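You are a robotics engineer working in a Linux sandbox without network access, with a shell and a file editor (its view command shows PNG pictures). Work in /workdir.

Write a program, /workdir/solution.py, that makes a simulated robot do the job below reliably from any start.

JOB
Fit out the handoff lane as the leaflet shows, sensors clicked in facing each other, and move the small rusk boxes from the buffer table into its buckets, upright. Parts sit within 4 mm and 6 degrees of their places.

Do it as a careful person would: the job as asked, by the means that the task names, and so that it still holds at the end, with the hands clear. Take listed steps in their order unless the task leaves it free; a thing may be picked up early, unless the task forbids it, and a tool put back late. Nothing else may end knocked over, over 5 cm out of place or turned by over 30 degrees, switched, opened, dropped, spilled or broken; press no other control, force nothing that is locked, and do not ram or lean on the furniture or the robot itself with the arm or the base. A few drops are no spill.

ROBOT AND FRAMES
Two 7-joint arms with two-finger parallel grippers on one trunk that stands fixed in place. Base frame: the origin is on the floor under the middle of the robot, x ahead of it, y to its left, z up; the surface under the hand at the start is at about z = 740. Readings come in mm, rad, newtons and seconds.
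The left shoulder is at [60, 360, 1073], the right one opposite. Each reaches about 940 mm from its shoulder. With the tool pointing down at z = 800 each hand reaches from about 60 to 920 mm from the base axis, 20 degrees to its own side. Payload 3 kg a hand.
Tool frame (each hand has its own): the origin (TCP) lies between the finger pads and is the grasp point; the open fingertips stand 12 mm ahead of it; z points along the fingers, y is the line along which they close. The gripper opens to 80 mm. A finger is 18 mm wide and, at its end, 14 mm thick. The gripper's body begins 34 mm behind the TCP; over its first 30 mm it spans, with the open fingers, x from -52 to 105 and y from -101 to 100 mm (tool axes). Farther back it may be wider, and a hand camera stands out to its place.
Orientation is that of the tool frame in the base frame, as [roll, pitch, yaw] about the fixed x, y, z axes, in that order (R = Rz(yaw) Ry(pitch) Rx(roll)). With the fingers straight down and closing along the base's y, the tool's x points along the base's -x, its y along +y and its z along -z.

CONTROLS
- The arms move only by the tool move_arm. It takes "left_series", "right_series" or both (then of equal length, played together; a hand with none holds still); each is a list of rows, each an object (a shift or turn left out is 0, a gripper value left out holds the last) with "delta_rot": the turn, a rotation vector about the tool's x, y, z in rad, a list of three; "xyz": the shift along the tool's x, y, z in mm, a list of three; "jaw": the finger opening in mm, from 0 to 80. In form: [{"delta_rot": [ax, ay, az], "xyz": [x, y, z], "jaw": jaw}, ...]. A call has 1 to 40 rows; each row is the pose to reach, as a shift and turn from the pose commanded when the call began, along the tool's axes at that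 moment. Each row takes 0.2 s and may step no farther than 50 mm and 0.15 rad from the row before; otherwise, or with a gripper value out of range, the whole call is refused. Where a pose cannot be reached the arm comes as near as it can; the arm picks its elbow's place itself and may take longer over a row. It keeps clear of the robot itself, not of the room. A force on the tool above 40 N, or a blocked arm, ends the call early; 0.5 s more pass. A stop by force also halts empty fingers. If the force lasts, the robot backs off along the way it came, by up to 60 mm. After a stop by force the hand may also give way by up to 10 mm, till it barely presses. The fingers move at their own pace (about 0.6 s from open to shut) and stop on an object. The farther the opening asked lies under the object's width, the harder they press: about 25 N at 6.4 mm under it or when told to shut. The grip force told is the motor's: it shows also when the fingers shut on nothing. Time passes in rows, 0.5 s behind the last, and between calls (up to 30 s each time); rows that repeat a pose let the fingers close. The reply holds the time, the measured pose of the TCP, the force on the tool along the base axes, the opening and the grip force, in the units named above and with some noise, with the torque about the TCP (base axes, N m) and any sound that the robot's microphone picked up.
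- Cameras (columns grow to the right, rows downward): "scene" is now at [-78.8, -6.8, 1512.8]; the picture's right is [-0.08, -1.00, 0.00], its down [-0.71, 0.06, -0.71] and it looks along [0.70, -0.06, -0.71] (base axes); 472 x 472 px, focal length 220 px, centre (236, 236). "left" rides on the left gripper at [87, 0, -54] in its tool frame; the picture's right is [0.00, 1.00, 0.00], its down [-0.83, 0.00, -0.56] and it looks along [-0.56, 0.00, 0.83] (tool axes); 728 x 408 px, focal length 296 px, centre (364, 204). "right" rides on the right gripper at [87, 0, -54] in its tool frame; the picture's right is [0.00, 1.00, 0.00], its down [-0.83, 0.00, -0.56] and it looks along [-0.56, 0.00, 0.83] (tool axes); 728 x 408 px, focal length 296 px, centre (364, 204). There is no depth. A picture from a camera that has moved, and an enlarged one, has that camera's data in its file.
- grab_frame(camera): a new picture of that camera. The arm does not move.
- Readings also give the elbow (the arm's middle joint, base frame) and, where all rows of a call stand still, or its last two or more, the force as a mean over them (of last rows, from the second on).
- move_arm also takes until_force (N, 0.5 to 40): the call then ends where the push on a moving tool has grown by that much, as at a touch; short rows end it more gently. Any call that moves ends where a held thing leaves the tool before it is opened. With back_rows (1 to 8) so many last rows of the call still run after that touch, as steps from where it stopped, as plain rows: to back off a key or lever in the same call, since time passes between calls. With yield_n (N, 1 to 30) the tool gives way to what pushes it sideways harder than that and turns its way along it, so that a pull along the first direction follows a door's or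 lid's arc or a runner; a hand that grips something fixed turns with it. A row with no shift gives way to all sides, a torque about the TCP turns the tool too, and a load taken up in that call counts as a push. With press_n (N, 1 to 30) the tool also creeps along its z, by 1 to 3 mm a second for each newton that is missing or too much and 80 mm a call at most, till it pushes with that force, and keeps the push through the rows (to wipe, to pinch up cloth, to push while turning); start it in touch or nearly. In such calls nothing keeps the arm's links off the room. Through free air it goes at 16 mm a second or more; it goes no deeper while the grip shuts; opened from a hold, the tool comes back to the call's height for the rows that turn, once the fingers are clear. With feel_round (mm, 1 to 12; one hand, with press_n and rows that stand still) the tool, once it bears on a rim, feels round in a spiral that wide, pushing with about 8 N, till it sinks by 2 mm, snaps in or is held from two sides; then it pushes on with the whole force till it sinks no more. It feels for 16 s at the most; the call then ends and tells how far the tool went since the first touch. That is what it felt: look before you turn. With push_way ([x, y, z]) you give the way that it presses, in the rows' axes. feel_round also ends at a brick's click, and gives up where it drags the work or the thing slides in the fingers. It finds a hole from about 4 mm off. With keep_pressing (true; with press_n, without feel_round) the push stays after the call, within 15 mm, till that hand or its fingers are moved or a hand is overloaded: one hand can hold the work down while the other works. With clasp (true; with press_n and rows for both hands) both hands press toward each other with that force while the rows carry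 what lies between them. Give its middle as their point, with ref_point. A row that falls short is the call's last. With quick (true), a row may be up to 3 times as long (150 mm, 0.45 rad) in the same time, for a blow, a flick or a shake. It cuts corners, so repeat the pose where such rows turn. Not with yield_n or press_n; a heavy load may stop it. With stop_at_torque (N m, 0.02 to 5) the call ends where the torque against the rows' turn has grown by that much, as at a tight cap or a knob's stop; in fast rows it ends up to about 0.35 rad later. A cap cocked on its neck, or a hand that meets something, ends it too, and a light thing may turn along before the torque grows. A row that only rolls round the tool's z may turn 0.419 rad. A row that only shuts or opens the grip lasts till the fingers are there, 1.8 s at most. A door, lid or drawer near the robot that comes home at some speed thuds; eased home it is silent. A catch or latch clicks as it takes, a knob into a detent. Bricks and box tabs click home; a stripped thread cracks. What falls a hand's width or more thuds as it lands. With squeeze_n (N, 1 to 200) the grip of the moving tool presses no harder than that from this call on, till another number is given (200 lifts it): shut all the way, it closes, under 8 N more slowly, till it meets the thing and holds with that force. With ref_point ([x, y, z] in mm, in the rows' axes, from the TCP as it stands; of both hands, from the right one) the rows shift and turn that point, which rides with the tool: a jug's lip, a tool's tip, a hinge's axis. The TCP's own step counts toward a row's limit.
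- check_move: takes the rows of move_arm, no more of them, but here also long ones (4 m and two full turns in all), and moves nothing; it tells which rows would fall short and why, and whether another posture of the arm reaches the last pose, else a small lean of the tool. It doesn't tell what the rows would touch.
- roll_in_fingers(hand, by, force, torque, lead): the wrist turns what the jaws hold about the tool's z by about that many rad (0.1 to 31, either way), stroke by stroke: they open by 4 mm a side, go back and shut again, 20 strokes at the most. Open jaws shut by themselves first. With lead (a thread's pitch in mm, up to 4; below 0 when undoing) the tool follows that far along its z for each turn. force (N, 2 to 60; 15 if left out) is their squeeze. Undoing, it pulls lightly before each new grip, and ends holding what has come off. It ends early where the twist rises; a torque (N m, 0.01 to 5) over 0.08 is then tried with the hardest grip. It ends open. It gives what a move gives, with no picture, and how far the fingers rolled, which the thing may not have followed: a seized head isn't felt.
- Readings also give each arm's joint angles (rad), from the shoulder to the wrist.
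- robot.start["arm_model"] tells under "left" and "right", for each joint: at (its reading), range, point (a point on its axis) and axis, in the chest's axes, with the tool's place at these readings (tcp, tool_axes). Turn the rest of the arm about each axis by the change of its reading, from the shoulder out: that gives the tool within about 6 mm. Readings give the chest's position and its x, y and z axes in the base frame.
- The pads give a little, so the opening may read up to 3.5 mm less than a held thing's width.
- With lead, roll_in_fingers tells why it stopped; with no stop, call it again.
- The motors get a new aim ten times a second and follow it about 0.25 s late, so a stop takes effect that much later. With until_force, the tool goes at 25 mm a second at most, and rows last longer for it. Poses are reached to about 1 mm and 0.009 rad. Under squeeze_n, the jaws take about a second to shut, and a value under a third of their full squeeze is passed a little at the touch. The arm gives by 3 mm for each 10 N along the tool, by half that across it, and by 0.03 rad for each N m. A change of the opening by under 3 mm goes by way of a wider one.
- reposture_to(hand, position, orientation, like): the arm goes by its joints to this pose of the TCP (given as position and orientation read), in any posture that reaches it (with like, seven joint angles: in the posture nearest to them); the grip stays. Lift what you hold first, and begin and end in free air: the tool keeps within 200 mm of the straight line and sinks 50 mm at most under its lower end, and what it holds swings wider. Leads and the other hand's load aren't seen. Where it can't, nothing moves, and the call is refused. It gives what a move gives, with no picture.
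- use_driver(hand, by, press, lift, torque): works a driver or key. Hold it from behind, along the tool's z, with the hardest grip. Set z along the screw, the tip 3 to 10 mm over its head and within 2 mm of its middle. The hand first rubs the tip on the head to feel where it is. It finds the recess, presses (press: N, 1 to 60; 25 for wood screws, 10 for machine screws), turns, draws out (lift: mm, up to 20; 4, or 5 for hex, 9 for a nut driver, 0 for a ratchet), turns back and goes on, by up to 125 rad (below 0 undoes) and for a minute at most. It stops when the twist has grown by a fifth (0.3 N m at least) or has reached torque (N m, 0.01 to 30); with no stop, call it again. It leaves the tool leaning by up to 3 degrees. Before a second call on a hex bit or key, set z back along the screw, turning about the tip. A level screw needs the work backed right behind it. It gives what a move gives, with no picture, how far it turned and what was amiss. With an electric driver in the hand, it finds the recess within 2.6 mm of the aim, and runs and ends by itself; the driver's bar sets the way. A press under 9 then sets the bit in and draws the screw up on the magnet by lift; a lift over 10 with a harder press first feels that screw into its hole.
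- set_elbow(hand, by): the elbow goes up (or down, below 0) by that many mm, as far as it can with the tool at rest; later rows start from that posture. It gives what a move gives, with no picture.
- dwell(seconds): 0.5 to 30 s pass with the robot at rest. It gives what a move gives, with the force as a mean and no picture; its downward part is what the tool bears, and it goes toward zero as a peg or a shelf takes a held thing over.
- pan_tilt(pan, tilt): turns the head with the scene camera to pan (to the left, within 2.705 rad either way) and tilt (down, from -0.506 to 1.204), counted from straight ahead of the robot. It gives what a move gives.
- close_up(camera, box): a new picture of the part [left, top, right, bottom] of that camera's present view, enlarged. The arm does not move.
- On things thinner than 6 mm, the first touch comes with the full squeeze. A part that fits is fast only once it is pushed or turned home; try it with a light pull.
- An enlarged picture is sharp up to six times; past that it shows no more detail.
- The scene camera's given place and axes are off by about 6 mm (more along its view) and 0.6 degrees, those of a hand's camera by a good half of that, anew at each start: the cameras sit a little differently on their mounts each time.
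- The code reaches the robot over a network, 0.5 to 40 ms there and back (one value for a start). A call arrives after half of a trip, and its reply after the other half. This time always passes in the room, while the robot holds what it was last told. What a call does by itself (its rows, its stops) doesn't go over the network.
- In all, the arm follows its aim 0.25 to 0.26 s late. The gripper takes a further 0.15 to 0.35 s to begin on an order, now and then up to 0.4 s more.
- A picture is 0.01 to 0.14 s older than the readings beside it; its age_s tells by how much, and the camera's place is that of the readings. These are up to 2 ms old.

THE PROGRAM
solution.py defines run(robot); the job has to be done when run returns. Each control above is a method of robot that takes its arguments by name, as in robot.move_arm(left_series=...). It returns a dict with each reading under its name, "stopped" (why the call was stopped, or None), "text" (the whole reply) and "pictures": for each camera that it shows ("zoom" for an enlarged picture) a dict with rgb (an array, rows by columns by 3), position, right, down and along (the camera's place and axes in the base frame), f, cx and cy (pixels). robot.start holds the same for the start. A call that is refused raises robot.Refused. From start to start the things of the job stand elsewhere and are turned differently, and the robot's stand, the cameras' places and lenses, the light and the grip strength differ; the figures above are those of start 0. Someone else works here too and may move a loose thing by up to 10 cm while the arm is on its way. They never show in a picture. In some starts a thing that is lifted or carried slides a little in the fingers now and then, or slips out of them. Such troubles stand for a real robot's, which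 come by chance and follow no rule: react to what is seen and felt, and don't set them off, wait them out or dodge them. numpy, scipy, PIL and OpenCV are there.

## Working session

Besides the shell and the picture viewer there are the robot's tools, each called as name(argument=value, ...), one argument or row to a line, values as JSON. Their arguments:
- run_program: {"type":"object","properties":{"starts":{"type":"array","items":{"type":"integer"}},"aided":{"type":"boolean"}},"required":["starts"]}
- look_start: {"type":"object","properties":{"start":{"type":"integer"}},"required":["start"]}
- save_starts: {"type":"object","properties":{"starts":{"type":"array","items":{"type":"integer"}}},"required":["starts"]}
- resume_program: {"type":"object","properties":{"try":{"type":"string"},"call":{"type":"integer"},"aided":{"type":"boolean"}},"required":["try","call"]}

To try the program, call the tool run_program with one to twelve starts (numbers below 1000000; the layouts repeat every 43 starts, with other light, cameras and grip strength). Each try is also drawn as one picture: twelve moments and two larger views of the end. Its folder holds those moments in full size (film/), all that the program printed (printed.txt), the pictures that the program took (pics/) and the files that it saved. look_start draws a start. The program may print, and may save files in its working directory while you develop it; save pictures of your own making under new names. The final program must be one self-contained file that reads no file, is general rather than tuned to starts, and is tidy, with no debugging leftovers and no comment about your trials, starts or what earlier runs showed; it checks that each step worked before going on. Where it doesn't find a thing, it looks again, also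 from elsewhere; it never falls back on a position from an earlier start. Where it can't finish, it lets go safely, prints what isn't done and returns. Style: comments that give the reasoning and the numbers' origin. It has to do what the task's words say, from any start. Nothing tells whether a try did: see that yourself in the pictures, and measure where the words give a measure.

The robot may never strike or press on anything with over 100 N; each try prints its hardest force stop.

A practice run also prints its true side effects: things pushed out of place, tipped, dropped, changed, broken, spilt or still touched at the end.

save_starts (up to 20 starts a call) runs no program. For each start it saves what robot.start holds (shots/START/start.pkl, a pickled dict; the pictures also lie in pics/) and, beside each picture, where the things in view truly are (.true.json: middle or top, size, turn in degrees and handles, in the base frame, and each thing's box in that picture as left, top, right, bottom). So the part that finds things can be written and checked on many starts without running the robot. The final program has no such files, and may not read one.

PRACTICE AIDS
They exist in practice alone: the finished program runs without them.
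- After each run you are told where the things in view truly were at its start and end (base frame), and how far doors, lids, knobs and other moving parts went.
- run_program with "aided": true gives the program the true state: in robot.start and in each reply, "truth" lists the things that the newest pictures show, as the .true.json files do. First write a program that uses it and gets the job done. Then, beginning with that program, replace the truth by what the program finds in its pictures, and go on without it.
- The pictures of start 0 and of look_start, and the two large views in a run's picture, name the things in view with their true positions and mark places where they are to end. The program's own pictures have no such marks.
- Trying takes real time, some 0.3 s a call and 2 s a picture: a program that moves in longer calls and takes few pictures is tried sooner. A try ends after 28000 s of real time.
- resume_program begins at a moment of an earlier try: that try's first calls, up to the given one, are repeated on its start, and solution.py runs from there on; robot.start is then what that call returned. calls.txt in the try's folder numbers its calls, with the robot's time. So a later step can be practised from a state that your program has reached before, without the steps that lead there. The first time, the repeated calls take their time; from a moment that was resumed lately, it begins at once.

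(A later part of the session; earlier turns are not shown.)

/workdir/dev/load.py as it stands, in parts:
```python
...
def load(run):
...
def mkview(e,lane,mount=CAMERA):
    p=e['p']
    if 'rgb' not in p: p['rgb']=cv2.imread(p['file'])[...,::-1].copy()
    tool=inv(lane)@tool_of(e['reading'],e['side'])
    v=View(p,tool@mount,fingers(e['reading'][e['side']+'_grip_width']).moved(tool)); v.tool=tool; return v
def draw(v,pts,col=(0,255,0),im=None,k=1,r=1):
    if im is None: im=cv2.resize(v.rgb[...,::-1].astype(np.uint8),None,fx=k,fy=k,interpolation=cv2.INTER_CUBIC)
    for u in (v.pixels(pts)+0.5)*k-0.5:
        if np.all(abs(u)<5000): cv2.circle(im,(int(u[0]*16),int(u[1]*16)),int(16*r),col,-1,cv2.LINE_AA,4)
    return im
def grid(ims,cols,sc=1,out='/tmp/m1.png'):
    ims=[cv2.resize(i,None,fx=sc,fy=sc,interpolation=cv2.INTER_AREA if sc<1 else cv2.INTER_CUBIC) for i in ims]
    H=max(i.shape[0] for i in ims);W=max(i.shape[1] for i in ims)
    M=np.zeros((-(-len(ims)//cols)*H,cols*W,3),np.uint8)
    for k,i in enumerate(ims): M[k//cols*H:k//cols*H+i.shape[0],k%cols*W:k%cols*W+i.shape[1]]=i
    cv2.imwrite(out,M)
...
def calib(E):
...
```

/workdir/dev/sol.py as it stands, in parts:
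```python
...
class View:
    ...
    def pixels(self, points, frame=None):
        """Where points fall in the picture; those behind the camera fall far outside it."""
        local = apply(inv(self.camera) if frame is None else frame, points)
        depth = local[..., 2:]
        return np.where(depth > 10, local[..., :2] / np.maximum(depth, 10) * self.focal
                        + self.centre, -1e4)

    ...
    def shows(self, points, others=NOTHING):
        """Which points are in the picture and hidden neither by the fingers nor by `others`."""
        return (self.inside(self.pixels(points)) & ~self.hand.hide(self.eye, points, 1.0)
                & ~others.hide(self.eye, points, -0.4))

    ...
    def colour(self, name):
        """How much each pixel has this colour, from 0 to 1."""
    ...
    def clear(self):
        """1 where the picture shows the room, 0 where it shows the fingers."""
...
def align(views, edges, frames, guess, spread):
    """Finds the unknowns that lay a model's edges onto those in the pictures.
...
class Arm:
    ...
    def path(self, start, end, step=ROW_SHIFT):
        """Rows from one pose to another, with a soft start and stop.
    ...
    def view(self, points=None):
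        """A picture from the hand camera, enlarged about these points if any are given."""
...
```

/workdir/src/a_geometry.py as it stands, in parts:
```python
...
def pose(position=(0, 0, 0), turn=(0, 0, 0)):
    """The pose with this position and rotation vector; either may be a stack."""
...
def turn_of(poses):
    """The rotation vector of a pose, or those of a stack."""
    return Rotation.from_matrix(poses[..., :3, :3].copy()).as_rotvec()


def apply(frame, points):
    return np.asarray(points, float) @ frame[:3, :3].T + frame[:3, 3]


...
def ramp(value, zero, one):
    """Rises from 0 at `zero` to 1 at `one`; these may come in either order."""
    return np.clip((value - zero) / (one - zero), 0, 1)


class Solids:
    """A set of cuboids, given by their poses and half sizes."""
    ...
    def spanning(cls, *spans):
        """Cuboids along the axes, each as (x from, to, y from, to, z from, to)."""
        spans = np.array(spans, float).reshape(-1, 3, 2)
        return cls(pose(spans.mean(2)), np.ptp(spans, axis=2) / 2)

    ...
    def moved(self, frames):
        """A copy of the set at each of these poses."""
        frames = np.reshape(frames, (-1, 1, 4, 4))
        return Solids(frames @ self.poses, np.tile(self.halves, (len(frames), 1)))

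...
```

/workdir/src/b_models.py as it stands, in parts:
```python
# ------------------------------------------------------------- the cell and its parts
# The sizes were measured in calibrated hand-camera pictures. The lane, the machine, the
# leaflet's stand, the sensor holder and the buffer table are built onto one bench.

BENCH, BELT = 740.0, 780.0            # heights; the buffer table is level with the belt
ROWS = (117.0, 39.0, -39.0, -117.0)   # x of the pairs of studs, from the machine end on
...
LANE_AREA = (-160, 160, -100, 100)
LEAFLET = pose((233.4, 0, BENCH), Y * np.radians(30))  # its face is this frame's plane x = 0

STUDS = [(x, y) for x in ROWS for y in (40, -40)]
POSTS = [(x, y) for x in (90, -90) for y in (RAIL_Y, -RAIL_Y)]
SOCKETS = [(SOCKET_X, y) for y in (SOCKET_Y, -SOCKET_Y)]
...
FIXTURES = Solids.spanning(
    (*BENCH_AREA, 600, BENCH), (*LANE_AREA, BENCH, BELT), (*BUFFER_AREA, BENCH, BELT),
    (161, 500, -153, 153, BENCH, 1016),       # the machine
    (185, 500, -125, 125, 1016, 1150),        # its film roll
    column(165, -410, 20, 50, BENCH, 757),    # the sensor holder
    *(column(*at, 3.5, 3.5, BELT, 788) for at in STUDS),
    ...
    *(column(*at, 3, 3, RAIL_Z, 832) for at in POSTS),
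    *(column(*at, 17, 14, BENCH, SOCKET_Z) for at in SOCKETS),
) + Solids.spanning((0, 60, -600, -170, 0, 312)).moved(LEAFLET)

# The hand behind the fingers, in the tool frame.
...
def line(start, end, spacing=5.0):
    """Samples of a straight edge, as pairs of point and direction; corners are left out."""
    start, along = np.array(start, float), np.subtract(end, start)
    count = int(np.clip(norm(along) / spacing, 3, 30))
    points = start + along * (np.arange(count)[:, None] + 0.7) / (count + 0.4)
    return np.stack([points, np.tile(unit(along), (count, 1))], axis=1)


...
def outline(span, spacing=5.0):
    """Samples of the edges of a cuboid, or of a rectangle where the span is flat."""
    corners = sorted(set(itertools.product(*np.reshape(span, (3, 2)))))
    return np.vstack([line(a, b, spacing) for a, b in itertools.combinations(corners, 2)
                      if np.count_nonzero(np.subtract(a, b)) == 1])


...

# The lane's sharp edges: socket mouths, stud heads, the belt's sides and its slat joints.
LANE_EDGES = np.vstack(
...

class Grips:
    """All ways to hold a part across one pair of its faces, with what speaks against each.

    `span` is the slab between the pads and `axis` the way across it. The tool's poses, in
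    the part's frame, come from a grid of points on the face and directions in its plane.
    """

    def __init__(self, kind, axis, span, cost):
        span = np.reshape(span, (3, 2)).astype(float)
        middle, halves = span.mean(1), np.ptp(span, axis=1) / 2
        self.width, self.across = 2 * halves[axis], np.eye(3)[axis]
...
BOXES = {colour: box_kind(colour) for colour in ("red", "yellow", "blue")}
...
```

```bash
cd /workdir && cat src/e_cell.py dev/rec.py dev/x1.py dev/x2.py dev/load.py dev/build.py dev/mont.py
```

```text
# ------------------------------------------------------------ getting about and looking

TRAVEL_GAP = 14.0   # kept from everything while travelling; the arm tracks to about 3 mm
CAMERA_TILT = 0.597   # between the hand camera's axis and the fingers


class Trouble(Exception):
    """A step did not work; the text says how."""


class Cell:
    """The two arms and what is known of the bench: moving without touching, and looking."""

    def __init__(self, robot):
        self.robot = robot
        readings = dict(robot.start)
        self.left, self.right = self.arms = [Arm(robot, side, readings) for side in ("left", "right")]
        self.parts = []
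        self.parked = set()
        # Until the parts are mapped, the hands stay above the tallest of them.
        self.unmapped = Solids.spanning((*BENCH_AREA, BENCH, BELT + 80))

    def loose_solids(self, *but):
        return sum((part.solids for part in self.parts if part not in but and not part.lost), NOTHING)

    def obstacles(self, *but):
        return FIXTURES + self.unmapped + self.loose_solids(*but)

    def route(self, arm, start, goal, body, obstacles):
        """Waypoints of a free way between two tool poses, or None; low ways come first."""
        def drawn_back(tool):
            return pose(X * min(0, -120 - tool[0, 3])) @ tool

        def straightened(tool):
            return aimed(drawn_back(tool)[:3, 3], arm.coordinates(tool)[3])

        def free(waypoints):
            tools = np.vstack([start[None]] + [arm.path(a, b, 12) for a, b in
                                               zip([start] + waypoints, waypoints)])
            if np.isinf(arm.strain(tools[1:], ease=0.4)).any():
                return False
            # The ends may be tighter than TRAVEL_GAP; the gap must open on leaving them.
            gaps = body.gaps_at(tools, obstacles, TRAVEL_GAP)
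            steps = norm(np.diff(tools[:, :2, 3], axis=0), axis=1) + 100 * norm(
                np.diff(tools[:, :3, 0], axis=0), axis=1)
            opening = 0.15 * np.r_[0, np.cumsum(steps)]
            need = np.minimum(gaps[0] + opening, gaps[-1] + opening[-1] - opening)
            return np.all(gaps > np.minimum(need, TRAVEL_GAP) - 1)

        if free([goal]):
            return [goal]
        for detour, lift in itertools.product((None, drawn_back, straightened), (0, 20, 45, 75, 110, 160)):
            height = max(start[2, 3], goal[2, 3]) + lift
            up, over = (raised(tool, height - tool[2, 3]) for tool in (start, goal))
            waypoints = [up] + ([detour(up), detour(over)] if detour else []) + [over, goal]
            waypoints = [b for a, b in zip([start] + waypoints, waypoints) if abs(a - b).max() > 1e-3]
            if waypoints and free(waypoints):
                return waypoints
        return None

    def travel(self, arm, goal, jaw=None, part=None):
        """Takes a hand, with the part that it holds, to a pose; the other one makes way."""
        for other in self.arms:
            if other is not arm and not self.parking:
                self.park(other)
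        self.parked.discard(arm)
        body = PALM + fingers(max(arm.jaw, jaw or 0))
        if part:
            body += part.kind.solids.moved(part.in_hand)
        waypoints = self.route(arm, arm.tool, goal, body, self.obstacles(part))
        if waypoints is None:
            raise Trouble("no free way for the %s hand" % arm.side)
        for waypoint in waypoints:
            if not arm.move(waypoint, jaw=jaw):
                raise Trouble("the %s arm stopped: %s" % (arm.side, arm.readings["stopped"]))
        if norm((inv(goal) @ arm.tool)[:3, 3]) > 10:
            raise Trouble("the %s hand fell short" % arm.side)

    parking = False

    def park(self, arm):
        """Puts a hand high up beside its shoulder, out of the other one's way."""
        if arm not in self.parked:
            side = np.sign(arm.shoulder[1])
            self.parking = True
            self.travel(arm, inv(arm.lane) @ aimed(arm.shoulder + (370, 130 * side, -10)))
            self.parking = False
            self.parked.add(arm)

    def viewpoint(self, arm, target, distance, heading=0.0, slope=0.3):
        """A free tool pose from which the camera looks at the target, as near as can be to
        the wished distance, heading and slope (from straight down); with its cost."""
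        turns, slopes, scales = np.array(list(itertools.product(
            np.linspace(-2, 2, 17), np.linspace(0, 0.75, 6), (1, 1.25, 1.6, 2.2)))).T
        tools = aimed(target, heading + turns, CAMERA_TILT - slope - slopes)
        tools[:, :3, 3] -= tools[:, :3, :3] @ CAMERA[:3, 3]
        tools[:, :3, 3] -= (tools @ CAMERA)[:, :3, 2] * distance * scales[:, None]
        costs = abs(turns) + 2 * slopes + 2 * (scales - 1) + arm.strain(tools, ease=1.5)
        costs[(PALM + fingers(80)).gaps_at(tools, self.obstacles()) < 20] = np.inf
        return tools[np.argmin(costs)], costs.min()

    def look(self, arm, target, distance, heading=0.0, slope=0.3):
        tool, cost = self.viewpoint(arm, target, distance, heading, slope)
        if np.isinf(cost):
            raise Trouble("the %s camera cannot get a view" % arm.side)
        self.travel(arm, tool, jaw=80)
        return arm.view()
import pickle as _pk, time as _tm, traceback as _tb
np.set_printoptions(suppress=True, precision=2, floatmode="fixed", sign=" ", linewidth=200)
class Recorder:
    def __init__(s, robot):
        s.r = robot; s.start = robot.start; s.Refused = robot.Refused
        s.log = [('start', {}, s.strip(robot.start))]
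    def strip(s, o):
        o = dict(o); o['pictures'] = {k: {a: b for a, b in p.items() if a != 'rgb'} for k, p in o.get('pictures', {}).items()}
        return o
    def __getattr__(s, name):
        def call(**kw):
            try: o = getattr(s.r, name)(**kw)
            except s.r.Refused as e:
                print('REFUSED', name, e); raise
            s.log.append((name, kw, s.strip(o))); return o
        return call
    def note(s, **kw): s.log[-1][2].setdefault('note', {}).update(kw)
    def dump(s): _pk.dump(s.log, open('log.pkl', 'wb'))
def coarse_lane(robot, c):
    p = robot.grab_frame(camera='scene')['pictures']['scene']
    T = pose(p['position']); T[:3, :3] = np.array([p['right'], p['down'], p['along']]).T
    s, at = rectangles([View(p, T)], (450, 950, -300, 300), 780, (310, 138), 'belt', 8, 1)[0]
    lane = pose((*at[:2, 3], 0), Z * wrapped(2 * turn_of(at)[2]) / 2)
    for a in c.arms: a.lane = lane
    print('scene', s, lane[:2, 3])
def run(robot):
    robot = Recorder(robot)
    try:
        c = Cell(robot)
        coarse_lane(robot, c)
        for arm in (c.left, c.right):
            sg = 1 if arm is c.left else -1
            v = c.look(arm, (-40, 0, BELT), 280, 0, 0.3); robot.note(tag='lane')
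            s, at = rectangles([v], (-40, 40, -40, 40), 780, (310, 138), 'belt', 2, 1)[0]
            arm.lane = arm.lane @ pose((*at[:2, 3], 0), Z * wrapped(2 * turn_of(at)[2]) / 2)
            print(arm.side, s, arm.lane[:2, 3], turn_of(arm.lane)[2]); robot.note(lane=arm.lane)
            S = {k: (SOCKET_X, k * SOCKET_Y, SOCKET_Z) for k in (1, -1)}
            for target, dist, head, slope, zooms in (((-117, 0, 820), 180, 0, 0.3, (1, -1)), (S[sg], 170, sg * 1.0, 0.5, (sg,)),
                    (S[-sg], 170, -sg * 1.8, 0.5, (-sg,)), ((-117, 0, 820), 190, 0, 0.95, (1, -1))):
                c.look(arm, target, dist, head, slope); robot.note(tag='cal')
                for k in zooms:
                    arm.view(CORNERS * (20, 20, 0) + S[k]); robot.note(tag='calz')
            if arm is c.left:
                for x, y, h in ((-80, 320, 0), (80, 320, 0), (0, 320, -1.5)):
                    c.look(arm, (x, y, 855), 230, h, 0.3); robot.note(tag='buffer')
            else:
                for x, y in ((-230, -150), (-180, -470), (100, -480), (80, -230)):
                    c.look(arm, (x, y, 760), 300, 0, 0.3); robot.note(tag='bench')
                c.look(arm, apply(LEAFLET, (0, -385, 150)), 330, 0, 0.9); robot.note(tag='leaflet')
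                arm.view(apply(LEAFLET, CORNERS * (0, 55, 70) + (0, -535, 75))); robot.note(tag='panel')
                c.look(arm, (160, -100, 955), 250, 0, 1.1); robot.note(tag='card')
    except Exception:
        _tb.print_exc()
    robot.dump()
def run(robot):
    robot = Recorder(robot)
    try:
        c = Cell(robot)
        for a in c.arms: a.lane = pose((664.7, 0.3, 0))
        arm = c.right
        cmd = arm.tool
        def go(goal, tag='', n=1):
            nonlocal cmd
            steps = inv(cmd) @ (arm.path(cmd, goal) if n != 1 else goal[None])
            arm.readings.update(robot.move_arm(right_series=[dict(xyz=s[:3, 3].tolist(), delta_rot=turn_of(s).tolist()) for s in steps]))
            cmd = goal
            print('%-4s' % tag, 'cmd', goal[:3, 3] - G[:3, 3], turn_of(goal @ inv(G)) * 1e3, ' got', arm.tool[:3, 3] - G[:3, 3], turn_of(arm.tool @ inv(G)) * 1e3)
        G = aimed((-100, -100, 950), 0.7, -0.4)
        go(G, n=0)
        for ax, nm in ((X, 'x'), (Y, 'y'), (Z, 'z')):
            for k in range(12): go(pose(ax * 0.3) @ cmd, nm)
        for ax, nm in ((X, 'rx'), (Y, 'ry'), (Z, 'rz')):
            for k in range(8):
                g = pose(turn=ax * 0.003) @ cmd; g[:3, 3] = cmd[:3, 3]; go(g, nm)
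        for k in range(5):
            go(aimed((-100 - 30 * k, -200, 1000), 0.3 * k, 0), 'far', 0); go(G, 'back', 0)
    except Exception:
        _tb.print_exc()
    robot.dump()
import sys,time,pickle,glob,json,os; sys.path.insert(0,'/workdir/dev')
from sol import *
np.set_printoptions(suppress=True,precision=2,linewidth=200)
def load(run):
    d=glob.glob(f'/workdir/runs/{run}')[0]; log=pickle.load(open(d+'/log.pkl','rb'))
    files=[f for f in sorted(glob.glob(d+'/pics/*.png'),key=lambda f:int(os.path.basename(f).split('_')[0])) if '/000_' not in f]
    k=0; last=log[0][2]; out=[]
    for i,(name,kw,o) in enumerate(log[1:],1):
        if 'left_position' in o: last=o
        for cam,p in o['pictures'].items():
            p=dict(p); p['file']=files[k] if k<len(files) else None; k+=1
            out.append(dict(p=p,side=kw.get('camera'),reading=last,note=o.get('note',{}),call=i))
    return log,out
def tool_of(r,side): return pose(r[side+'_position'],Rotation.from_euler('xyz',r[side+'_orientation']).as_rotvec())
def mkview(e,lane,mount=CAMERA):
    p=e['p']
    if 'rgb' not in p: p['rgb']=cv2.imread(p['file'])[...,::-1].copy()
    tool=inv(lane)@tool_of(e['reading'],e['side'])
    v=View(p,tool@mount,fingers(e['reading'][e['side']+'_grip_width']).moved(tool)); v.tool=tool; return v
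def draw(v,pts,col=(0,255,0),im=None,k=1,r=1):
    if im is None: im=cv2.resize(v.rgb[...,::-1].astype(np.uint8),None,fx=k,fy=k,interpolation=cv2.INTER_CUBIC)
    for u in (v.pixels(pts)+0.5)*k-0.5:
        if np.all(abs(u)<5000): cv2.circle(im,(int(u[0]*16),int(u[1]*16)),int(16*r),col,-1,cv2.LINE_AA,4)
    return im
def grid(ims,cols,sc=1,out='/tmp/m1.png'):
    ims=[cv2.resize(i,None,fx=sc,fy=sc,interpolation=cv2.INTER_AREA if sc<1 else cv2.INTER_CUBIC) for i in ims]
    H=max(i.shape[0] for i in ims);W=max(i.shape[1] for i in ims)
    M=np.zeros((-(-len(ims)//cols)*H,cols*W,3),np.uint8)
    for k,i in enumerate(ims): M[k//cols*H:k//cols*H+i.shape[0],k%cols*W:k%cols*W+i.shape[1]]=i
    cv2.imwrite(out,M)
def truth(start):
    out={}
    for f in glob.glob(f'/workdir/shots/{start}/pics/*.true.json'):
        for t in json.load(open(f))['things']: out[tuple(t['centre'])]=t
    return list(out.values())
def calib(E):
    e=E[0]; lane=e['note']['lane']; v=mkview(e,lane)
    c=[rectangles([v],(x-40,x+40,y-40,y+40),SOCKET_Z,(17,10.8),'black',1,3) for x,y in SOCKETS]
    a,b=c[0][0][1][:3,3],c[1][0][1][:3,3]
    lane=lane@pose((a+b)/2,Z*np.arctan2(b[0]-a[0],a[1]-b[1]))@pose((-SOCKET_X,0,-SOCKET_Z))
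    V=[mkview(e,lane) for e in E if e['note'].get('tag') in('lane','cal','calz')]
    def ff(views): return lambda x:[inv(v.tool@CAMERA@pose(x[4:7],x[7:10]))@pose(x[:3],Z*x[3]) for v in views]
    x=np.zeros(10)
    for k,sp in enumerate((1,0.3,0.1)):
        use=[v for v in V if v.focal<400 or k>0]
        for v,F in zip(use,ff(use)(x)): v.camera=inv(F)
        ed=[LANE_EDGES[v.shows(LANE_EDGES[:,0],FIXTURES)] for v in use]
        keep=[i for i,q in enumerate(ed) if len(q)>5]; use=[use[i] for i in keep]; ed=[ed[i] for i in keep]
        x,ag=align(use,ed,ff(use),x,sp*np.array([4,4,0.3,0.02,4,4,5,.008,.008,.008]))
    return lane@pose(x[:3],Z*x[3]),CAMERA@pose(x[4:7],x[7:10])
"""build.py [tail files...] : src/*.py (+ dev tails) -> solution.py"""
import sys,glob
txt=''.join(open(f).read() for f in sorted(glob.glob('/workdir/src/*.py')))
open('/workdir/dev/sol.py','w').write(txt)
for t in sys.argv[1:]: txt+='\n\n'+open(t).read()
open('/workdir/solution.py','w').write(txt)
import sys,cv2,numpy as np
# usage: mont.py out cols scale flip files...
out,cols,sc,flip=sys.argv[1],int(sys.argv[2]),float(sys.argv[3]),int(sys.argv[4])
ims=[cv2.imread(f) for f in sys.argv[5:]]
ims=[cv2.resize(i[::-1,::-1] if flip else i,None,fx=sc,fy=sc,interpolation=cv2.INTER_AREA if sc<1 else cv2.INTER_CUBIC) for i in ims]
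H=max(i.shape[0] for i in ims);W=max(i.shape[1] for i in ims)
rows=(len(ims)+cols-1)//cols
M=np.zeros((rows*H,cols*W,3),np.uint8)
for k,i in enumerate(ims):
    i=i.copy(); cv2.putText(i,'/'.join(sys.argv[5+k].split('/')[-3:])[-34:],(3,12),0,0.4,(0,255,255),1)
    M[k//cols*H:k//cols*H+i.shape[0],k%cols*W:k%cols*W+i.shape[1]]=i
cv2.imwrite(out,M)
```

```bash
cd /workdir && ls runs shots pics start0/pics | head -100; ls runs/008_start0/pics; cat dev/m6.py dev/m7.py dev/m8.py
```

```text
pics:

runs:
002_start1
003_start0
004_start0
005_start0
006_start0
007_start0
008_start0
008_start10
008_start7
009_start0
010_start0

shots:
0
1
10
11
2
3
4
5
6
7
8
9

start0/pics:
000_left.json
000_left.png
000_right.json
000_right.png
000_scene.json
000_scene.png
000_left.json
000_left.png
000_right.json
000_right.png
000_scene.json
000_scene.png
001_scene.json
001_scene.png
005_left.json
005_left.png
007_left.json
007_left.png
008_zoom.json
008_zoom.png
009_zoom.json
009_zoom.png
012_left.json
012_left.png
013_zoom.json
013_zoom.png
016_left.json
016_left.png
017_zoom.json
017_zoom.png
019_left.json
019_left.png
020_zoom.json
020_zoom.png
021_zoom.json
021_zoom.png
024_left.json
024_left.png
026_left.json
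026_left.png
029_left.json
029_left.png
033_right.json
033_right.png
035_right.json
035_right.png
036_zoom.json
036_zoom.png
037_zoom.json
037_zoom.png
040_right.json
040_right.png
041_zoom.json
041_zoom.png
044_right.json
044_right.png
045_zoom.json
045_zoom.png
047_right.json
047_right.png
048_zoom.json
048_zoom.png
049_zoom.json
049_zoom.png
052_right.json
052_right.png
054_right.json
054_right.png
056_right.json
056_right.png
059_right.json
059_right.png
061_right.json
061_right.png
062_zoom.json
062_zoom.png
065_right.json
065_right.png
import sys,glob; sys.path.insert(0,'dev')
from geo import *
np.set_printoptions(suppress=True,precision=2,linewidth=200)
corr=np.load('/tmp/corr1.npy')
def C(n,d=6):
    c=Cam('runs/%03d_start0/'%d+n+'.pkl'); c.t0=c.t0-[-0.7,1.2,-1.1]; c.set(corr); return c
L=np.array([664.7,0.3,0])
k=1/0.72
def T(*a):
    P,e=tri([C(n) for n,_,_,_,_ in a],[np.array([(u-524*i)*k,(v-294*j)*k]) for n,u,v,i,j in a]); print(P.round(1),e); return P
if __name__=='__main__':
  print('eye mark')
  T(('v1eye',240,113,0,0),('v2eye',794,229,1,0),('v4eye',1289,166,2,0),('v5eye',294,503,0,1),('v6eye',779,524,1,1))
  T(('v1eye',283,218,0,0),('v2eye',686,257,1,0),('v4eye',1361,153,2,0),('v5eye',289,584,0,1),('v6eye',686,509,1,1))
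  T(('v1eye',285,119,0,0),('v2eye',786,274,1,0),('v4eye',1291,147,2,0),('v5eye',329,525,0,1),('v6eye',757,551,1,1))
  print('ref plate')
  T(('v1ref',1190,376,2,1),('v2ref',312,710,0,2),('v5ref',1264,736,2,2))
  T(('v1ref',1340,379,2,1),('v5ref',1394,775,2,2))
  T(('v1ref',1443,306,2,1),('v5ref',1443,669,2,2))
  T(('v2ref',446,708,0,2),('v5ref',1329,631,2,2))
  # leaflet plane by SIFT
  s=cv2.SIFT_create(); pts=[]
  cs=[C('a0',4),C('a1',4),C('a1',3),C('a0',3),C('e1',7),C('e3',7),C('v7',5),C('v8',5),C('e0',7),C('v6',5),C('v8z',5)]
  F=[s.detectAndCompute(cv2.resize(cv2.cvtColor(c.rgb,cv2.COLOR_RGB2GRAY),None,fx=2,fy=2),None) for c in cs]
  for i in range(len(cs)):
    for j in range(i):
      if np.linalg.norm(cs[i].t-cs[j].t)<60: continue
      for m,n in cv2.BFMatcher().knnMatch(F[i][1],F[j][1],k=2):
        if m.distance<0.75*n.distance:
          P,e=tri([cs[i],cs[j]],[(np.array(F[i][0][m.queryIdx].pt)-0.5)/2,(np.array(F[j][0][m.trainIdx].pt)-0.5)/2])
          if max(e)<0.8: pts.append(P-L)
  pts=np.array(pts)
  q=pts[(pts[:,1]<-170)&(pts[:,1]>-600)&(pts[:,0]>190)&(pts[:,0]<420)&(pts[:,2]>760)]
  r=least_squares(lambda x:x[0]+x[1]*(q[:,2]-740)+x[2]*(q[:,1]+350)-q[:,0],[210,.5,0],loss='cauchy'); print('leaflet',len(q),r.x.round(4).tolist(),np.median(abs(r.fun)))
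  q=pts[(abs(pts[:,1])<150)&(pts[:,0]>140)&(pts[:,0]<200)&(pts[:,2]>900)]
  print(q[np.argsort(q[:,1])][::3])
  a=np.arctan(r.x[1])
  grid([plane(c,L+[r.x[0],0,740],[0,-1,0],[np.sin(a),0,np.cos(a)],120,600,-10,330,1.7,20) for c in (cs[0],cs[2])]+[plane(c,L+[0,0,755],[0,-1,0],[1,0,0],250,500,100,280,3.2,10) for c in (C('a1z',3),C('r0'))],2,1,'/tmp/m1.png')
import sys; sys.path.insert(0,'dev')
from m6 import *
import geo
Rz=lambda a:Rot.from_euler('z',a,degrees=True).as_matrix()
def tf(E,R,t): E=E@R.T;E[:,0]+=t;return E
cams=[C(n) for n in('v1eye','v2eye','v4eye','v5eye','v6eye')]+[C('e4z',7),C('e4z' ,7),C('b1',4),C('c1',4),C('d1',4)]
def m(x,c):
    R=Rz(x[2]);t=np.array([x[0],x[1],0])
    return np.concatenate([cub(c,R,t,[-x[3]/2,-x[4]/2,x[5]],[x[3]/2,x[4]/2,x[6]],mode='sil',rad=1.5),tf(rectm(x[7],0,x[8],x[9],x[10],n=4),R,t)])
x=fit(cams,m,[602,-147,-99,20,28,756,797,5,798,8,18],(3,2,1.2,0.8,0.5));print(x)
def m2(y,c):
    R=Rz(x[2]);t=np.array([x[0],x[1],0])
    return cub(c,R,t,[-y[0]/2,-y[1]/2,740],[y[0]/2,y[1]/2,757],mode='sil')
grid([draw(c,m2([10,16],c),(255,0,255),draw(c,m(x,c))) for c in cams[:6]+cams[7:]],3,.72,'/tmp/m1.png')
def m3(y,c):
    a=np.arange(16)*np.pi/8
    E=np.stack([np.c_[np.full(16,y[0]),y[1]*np.cos(a),y[2]+y[1]*np.sin(a)],np.c_[0*a,-np.sin(a),np.cos(a)]],1)
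    return tf(E,Rz(x[2]),np.array([x[0],x[1],0]))
print('lens',fit([cams[i] for i in(1,4,5,8)],m3,[12,9,783],(3,2,1,.5)))
cams=[C(n) for n in('v1ref','v2ref','v5ref')]+[C('e4y',7),C('e3y' ,7),C('b2',4),C('c2',4),C('d2',4)]
def m(x,c):
    R=Rz(x[2]);t=np.array([x[0],x[1],0])
    P=[(x[7],a*x[8]/2,z) for a,z in((1,x[9]),(-1,x[9]),(-1,x[10]),(1,x[10]))]
    return np.concatenate([cub(c,R,t,[-x[3]/2,-x[4]/2,x[5]],[x[3]/2,x[4]/2,x[6]],mode='sil',rad=1.5),tf(np.concatenate([seg(P[i],P[i-1],5) for i in range(4)]),R,t)])
x=fit(cams,m,[739,-186,180,12,36,756,803,7,30,765,800],(3,2,1.2,0.8,0.5));print(x)
grid([draw(c,m2([10,16],c),(255,0,255),draw(c,m(x,c))) for c in cams],3,.72,'/tmp/m2.png')
import sys,glob; sys.path.insert(0,'dev')
from m6 import *
s=pickle.load(open('shots/0/start.pkl','rb'))
def fk(h,q):
    m=s['arm_model'][h]; R=np.eye(3);t=np.zeros(3)
    for a,p,d in zip(np.array(m['axis']),np.array(m['point']),np.array(q)-m['at']):
        r=Rot.from_rotvec(a/np.linalg.norm(a)*d).as_matrix(); t=t+R@(p-r@p); R=R@r
    return R@m['tcp']+t+[0,0,1073],R@np.array(m['tool_axes']).T
A=[];B=[]
for f in sorted(glob.glob('runs/006_start0/??.pkl')+glob.glob('runs/007_start0/h?.pkl')+glob.glob('runs/007_start0/e?.pkl')):
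    c=Cam(f); r=c.p['reading']; h='left' if '/l' in f else 'right'
    p,R=fk(h,r[h+'_joint angles']); Rr=Rot.from_euler('xyz',r[h+'_orientation']).as_matrix()
    print(f[-6:],(p-r[h+'_position']).round(1),round(Rot.from_matrix(R@Rr.T).magnitude(),4),r[h+'_joint angles'],r[h+'_elbow'])
    A.append(np.c_[Rr,np.eye(3)*(h=='left'),np.eye(3)*(h=='right')]);B.append(c.t-r[h+'_position'])
x=np.linalg.lstsq(np.vstack(A),np.concatenate(B),rcond=None)[0];print(x,np.std(np.vstack(A)@x-np.concatenate(B)))
grid([plane(Cam('runs/006_start0/'+n+'.pkl'),L+[0,0,780],[0,-1,0],[1,0,0],-480,-140,-220,220,1.5,20) for n in('l3','l4','l5')],3,1,'/tmp/m1.png')
```

View /workdir/start0/pics/000_scene.png

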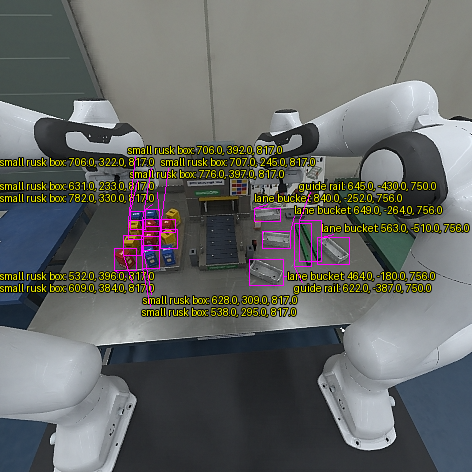

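```bash
cd /workdir && P=runs/008_start0/pics && python dev/mont.py /tmp/m1.png 3 0.75 0 $P/033_right.png $P/024_left.png $P/029_left.png $P/052_right.png $P/054_right.png $P/056_right.png $P/059_right.png $P/061_right.png $P/062_zoom.png $P/065_right.png $P/047_right.png $P/048_zoom.png; cat shots/0/pics/000_scene.true.json | head -60
```

```text
{"time_s": 0.0, "things": [{"name": "lane bucket", "centre": [649.0, -264.0, 756.0], "size": [130.0, 57.0, 33.0], "yaw": 75.0, "tilt": 0, "foot_top_z": [740.0, 773.0], "box": [262, 231, 290, 248]}, {"name": "lane bucket", "centre": [464.0, -180.0, 756.0], "size": [130.0, 57.0, 33.0], "yaw": 56.0, "tilt": 0, "foot_top_z": [740.0, 773.0], "box": [249, 259, 283, 285]}, {"name": "lane bucket", "centre": [563.0, -510.0, 756.0], "size": [130.0, 57.0, 33.0], "yaw": -156.0, "tilt": 0, "foot_top_z": [740.0, 773.0], "box": [317, 237, 349, 264]}, {"name": "lane bucket", "centre": [840.0, -252.0, 756.0], "size": [130.0, 57.0, 33.0], "yaw": 95.0, "tilt": 0, "foot_top_z": [740.0, 773.0], "box": [254, 208, 280, 221]}, {"name": "guide rail", "centre": [622.0, -387.0, 750.0], "size": [16.0, 260.0, 20.0], "yaw": -93.0, "tilt": 0, "foot_top_z": [740.0, 760.0], "box": [294, 223, 311, 266]}, {"name": "guide rail", "centre": [645.0, -430.0, 750.0], "size": [16.0, 260.0, 20.0], "yaw": -89.0, "tilt": 0, "foot_top_z": [740.0, 760.0], "box": [299, 220, 321, 261]}, {"name": "small rusk box", "centre": [782.0, 330.0, 817.0], "size": [40.0, 48.0, 75.0], "yaw": -91.0, "tilt": 0, "foot_top_z": [780.0, 855.0], "box": [145, 209, 159, 226]}, {"name": "small rusk box", "centre": [532.0, 396.0, 817.0], "size": [40.0, 48.0, 75.0], "yaw": 149.0, "tilt": 0, "foot_top_z": [780.0, 855.0], "box": [114, 248, 136, 270]}, {"name": "small rusk box", "centre": [609.0, 384.0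, 817.0], "size": [40.0, 48.0, 75.0], "yaw": -96.0, "tilt": 0, "foot_top_z": [780.0, 855.0], "box": [123, 235, 141, 255]}, {"name": "small rusk box", "centre": [631.0, 233.0, 817.0], "size": [40.0, 48.0, 75.0], "yaw": 43.0, "tilt": 0, "foot_top_z": [780.0, 855.0], "box": [160, 229, 177, 248]}, {"name": "small rusk box", "centre": [776.0, 397.0, 817.0], "size": [40.0, 48.0, 75.0], "yaw": -91.0, "tilt": 0, "foot_top_z": [780.0, 855.0], "box": [130, 211, 145, 229]}, {"name": "small rusk box", "centre": [707.0, 245.0, 817.0], "size": [40.0, 48.0, 75.0], "yaw": -92.0, "tilt": 0, "foot_top_z": [780.0, 855.0], "box": [161, 219, 175, 232]}, {"name": "small rusk box", "centre": [628.0, 309.0, 817.0], "size": [40.0, 48.0, 75.0], "yaw": -93.0, "tilt": 0, "foot_top_z": [780.0, 855.0], "box": [143, 231, 159, 250]}, {"name": "small rusk box", "centre": [706.0, 322.0, 817.0], "size": [40.0, 48.0, 75.0], "yaw": 42.0, "tilt": 0, "foot_top_z": [780.0, 855.0], "box": [142, 219, 160, 236]}, {"name": "small rusk box", "centre": [538.0, 295.0, 817.0], "size": [40.0, 48.0, 75.0], "yaw": -67.0, "tilt": 0, "foot_top_z": [780.0, 855.0], "box": [142, 245, 159, 268]}, {"name": "small rusk box", "centre": [706.0, 392.0, 817.0], "size": [40.0, 48.0, 75.0], "yaw": -87.0, "tilt": 0, "foot_top_z": [780.0, 855.0], "box": [128, 220, 143, 239]}]}
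```

View /tmp/m1.png

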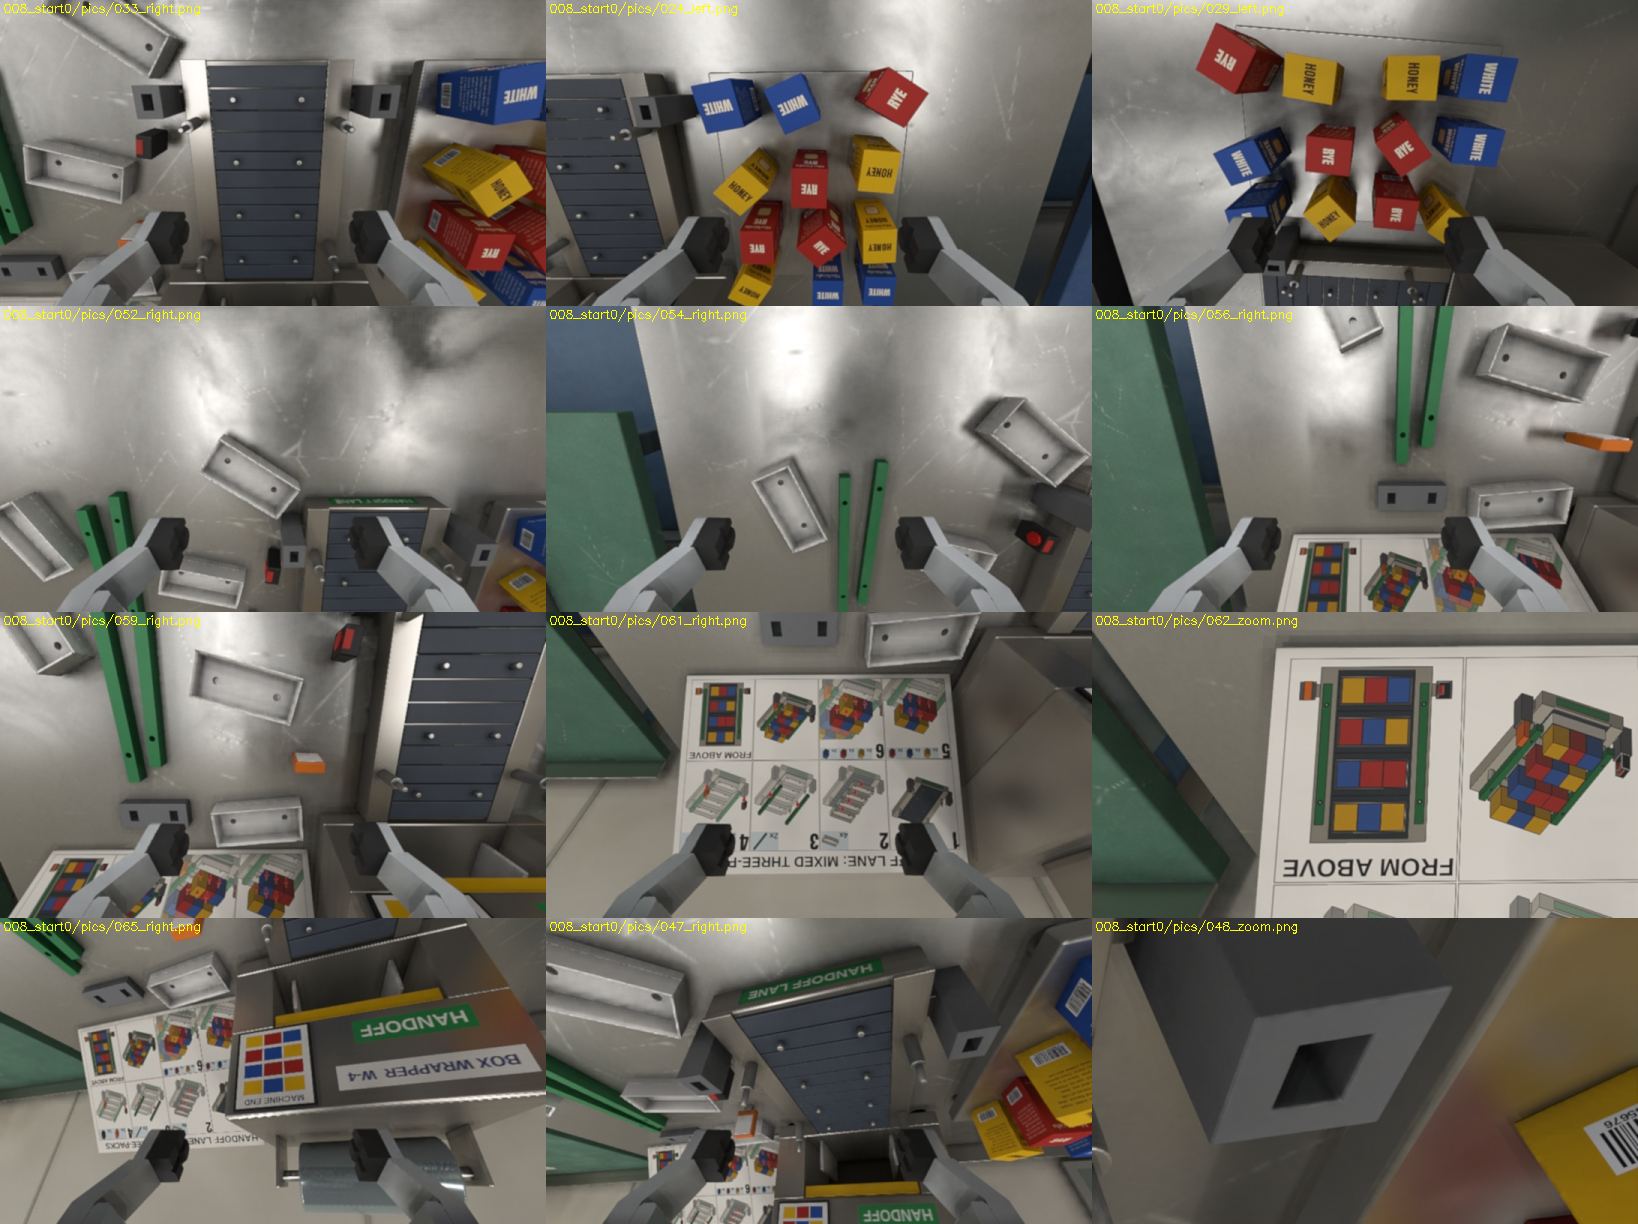

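```bash
cd /workdir && python - <<'EOF'
import re
p='src/b_models.py'; s=open(p).read()
s=s.replace('''LEAFLET = pose((233.4, 0, BENCH), Y * np.radians(30))  # its face is this frame's plane x = 0

''','''BOX_PITCH = 41.0                      # from box to box in a bucket

''')
s=s.replace('''The lane, the machine, the
# leaflet's stand, the sensor holder and the buffer table are built onto one bench.''','''The lane, the machine, the
# sensor holder and the buffer table are built onto one bench; the leaflet stands loose.''')
s=s.replace('''for at in SOCKETS),
) + Solids.spanning((0, 60, -600, -170, 0, 312)).moved(LEAFLET)
''','''for at in SOCKETS))
''')
s=s.replace('''socket mouths, stud heads, the belt's sides''','''socket mouths, the belt's sides''')
s=s.replace('''

class Grips:''','''
# The leaflet leans back by 30 degrees. Its frame lies on the bench under the middle of its
# last panel, FROM ABOVE, which shows the finished lane at a scale of 0.316.
SHEET = pose(turn=Y * np.radians(30))   # the print is this frame's plane x = 0
SHEET_EDGES = np.vstack(
    [outline((0, 0, -59.7, 361.3, 5, 306))]
    + [line((0, y, 14), (0, y, 275)) for y in np.linspace(-49.7, 352.3, 5)]
    + [line((0, -49.7, z), (0, 352.3, z)) for z in (14, 144.5, 275)])
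STAND = Solids.spanning((0, 60, -65, 365, 0, 312)).moved(SHEET)


def on_plan(xs, ys):
    """Where the leaflet's plan shows these points of the lane, in the leaflet's frame."""
    return apply(SHEET, [(0, 0.316 * y, 71 + 0.316 * x) for x in xs for y in ys])


class Grips:''')
open(p,'w').write(s)
EOF
cat > /tmp/t1.py <<'EOF'
import sys; sys.path.insert(0,'/workdir/dev')
from load import *
def leaflet_guess(view):
    boxed=sum(view.colour(c) for c in BOXES)
    hsv=view.rgb.min(2); paper=ramp(hsv/np.percentile(hsv,95),0.5,0.7).astype(np.float32)
    checks=[(boxed,on_plan(ROWS,(-50,-30,0,30,50))),(view.colour('green'),on_plan(range(-120,121,30),(87,-87))),
            (paper,on_plan(range(-60,121,30),(125,-125))),(1-boxed,on_plan((78,0,-78),(-41,0,41)))]
    x,y,t=np.array(np.meshgrid(np.arange(170,320,4),np.arange(-680,-400,2),np.arange(-.2,.21,.04))).reshape(3,-1)
    P=pose(np.c_[x,y,0*x+BENCH],np.outer(t,Z))
    sc=1
    for layer,pts in checks:
        W=pts@P[:,:3,:3].swapaxes(1,2)+P[:,None,:3,3]
        px=view.pixels(W)
        ij=np.clip(np.round(px),0,view.size-1).astype(int)
        sc=sc*(layer*view.clear())[ij[...,1],ij[...,0]].mean(1)
    k=np.argmax(sc); return P[k],sc[k],np.sort(sc[abs(y-y[k])>25])[-1]
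ims=[]
for st in (0,7,10):
    log,E=load(f'008_start{st}')
    for side in ('right',):
        Es=[e for e in E if e['side']==side]
        lane,mount=calib(Es)
        v=[mkview(e,lane,mount) for e in Es if e['note'].get('tag')=='leaflet'][0]
        t0=time.time(); g,s,s2=leaflet_guess(v); print(st,g[:3,3],turn_of(g),s,s2,time.time()-t0)
        x=np.zeros(3)
        def placed(x): return g@pose((x[0],x[1],0),Z*x[2])@SHEET
        for nar in (1,.25):
            ed=SHEET_EDGES[v.shows(apply(placed(x),SHEET_EDGES[:,0]),FIXTURES)]
            x,ag=align([v],[ed],lambda x:[inv(v.camera)@placed(x)],x,nar*np.array([4,3,.05]))
            print(x*[1,1,100],ag.mean())
        L=placed(x)@inv(SHEET); print(L[:3,3],turn_of(L)[2]*100)
        im=draw(v,apply(placed(x),SHEET_EDGES[:,0]),k=2); im=draw(v,apply(L,on_plan(ROWS,(41,0,-41))),(255,255,255),im,2,2); im=draw(v,apply(L,on_plan((-117,),(122,-122))),(255,255,0),im,2,2)
        ims.append(im[:,200:1300])
grid(ims,2,.75)
EOF
python dev/build.py && python /tmp/t1.py
```

```text
0 [ 230. -534.  740.] [0.   0.   0.04] 0.7473169 0.06266226 1.0014450550079346
[ 5.34  0.22 -3.18] 0.48390862
[ 5.42 -0.06 -3.21] 0.6568684
[ 235.41 -533.84  740.  ] 0.7938789429079359
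7 [ 238. -532.  740.] [0.   0.   0.04] 0.80053586 0.063831955 1.0133733749389648
[ 5.07 -1.11  0.22] 0.5222878
[ 5.24 -1.38  0.28] 0.71335614
[ 243.29 -533.17  740.  ] 4.281317931156496
10 [ 214. -586.  740.] [ 0.    0.   -0.08] 0.866353 0.14206399 0.9926447868347168
[ 2.01 -0.56  1.02] 0.5173247
[ 1.97 -0.76  1.07] 0.7009553
[ 215.91 -586.91  740.  ] -6.925542439043751
```

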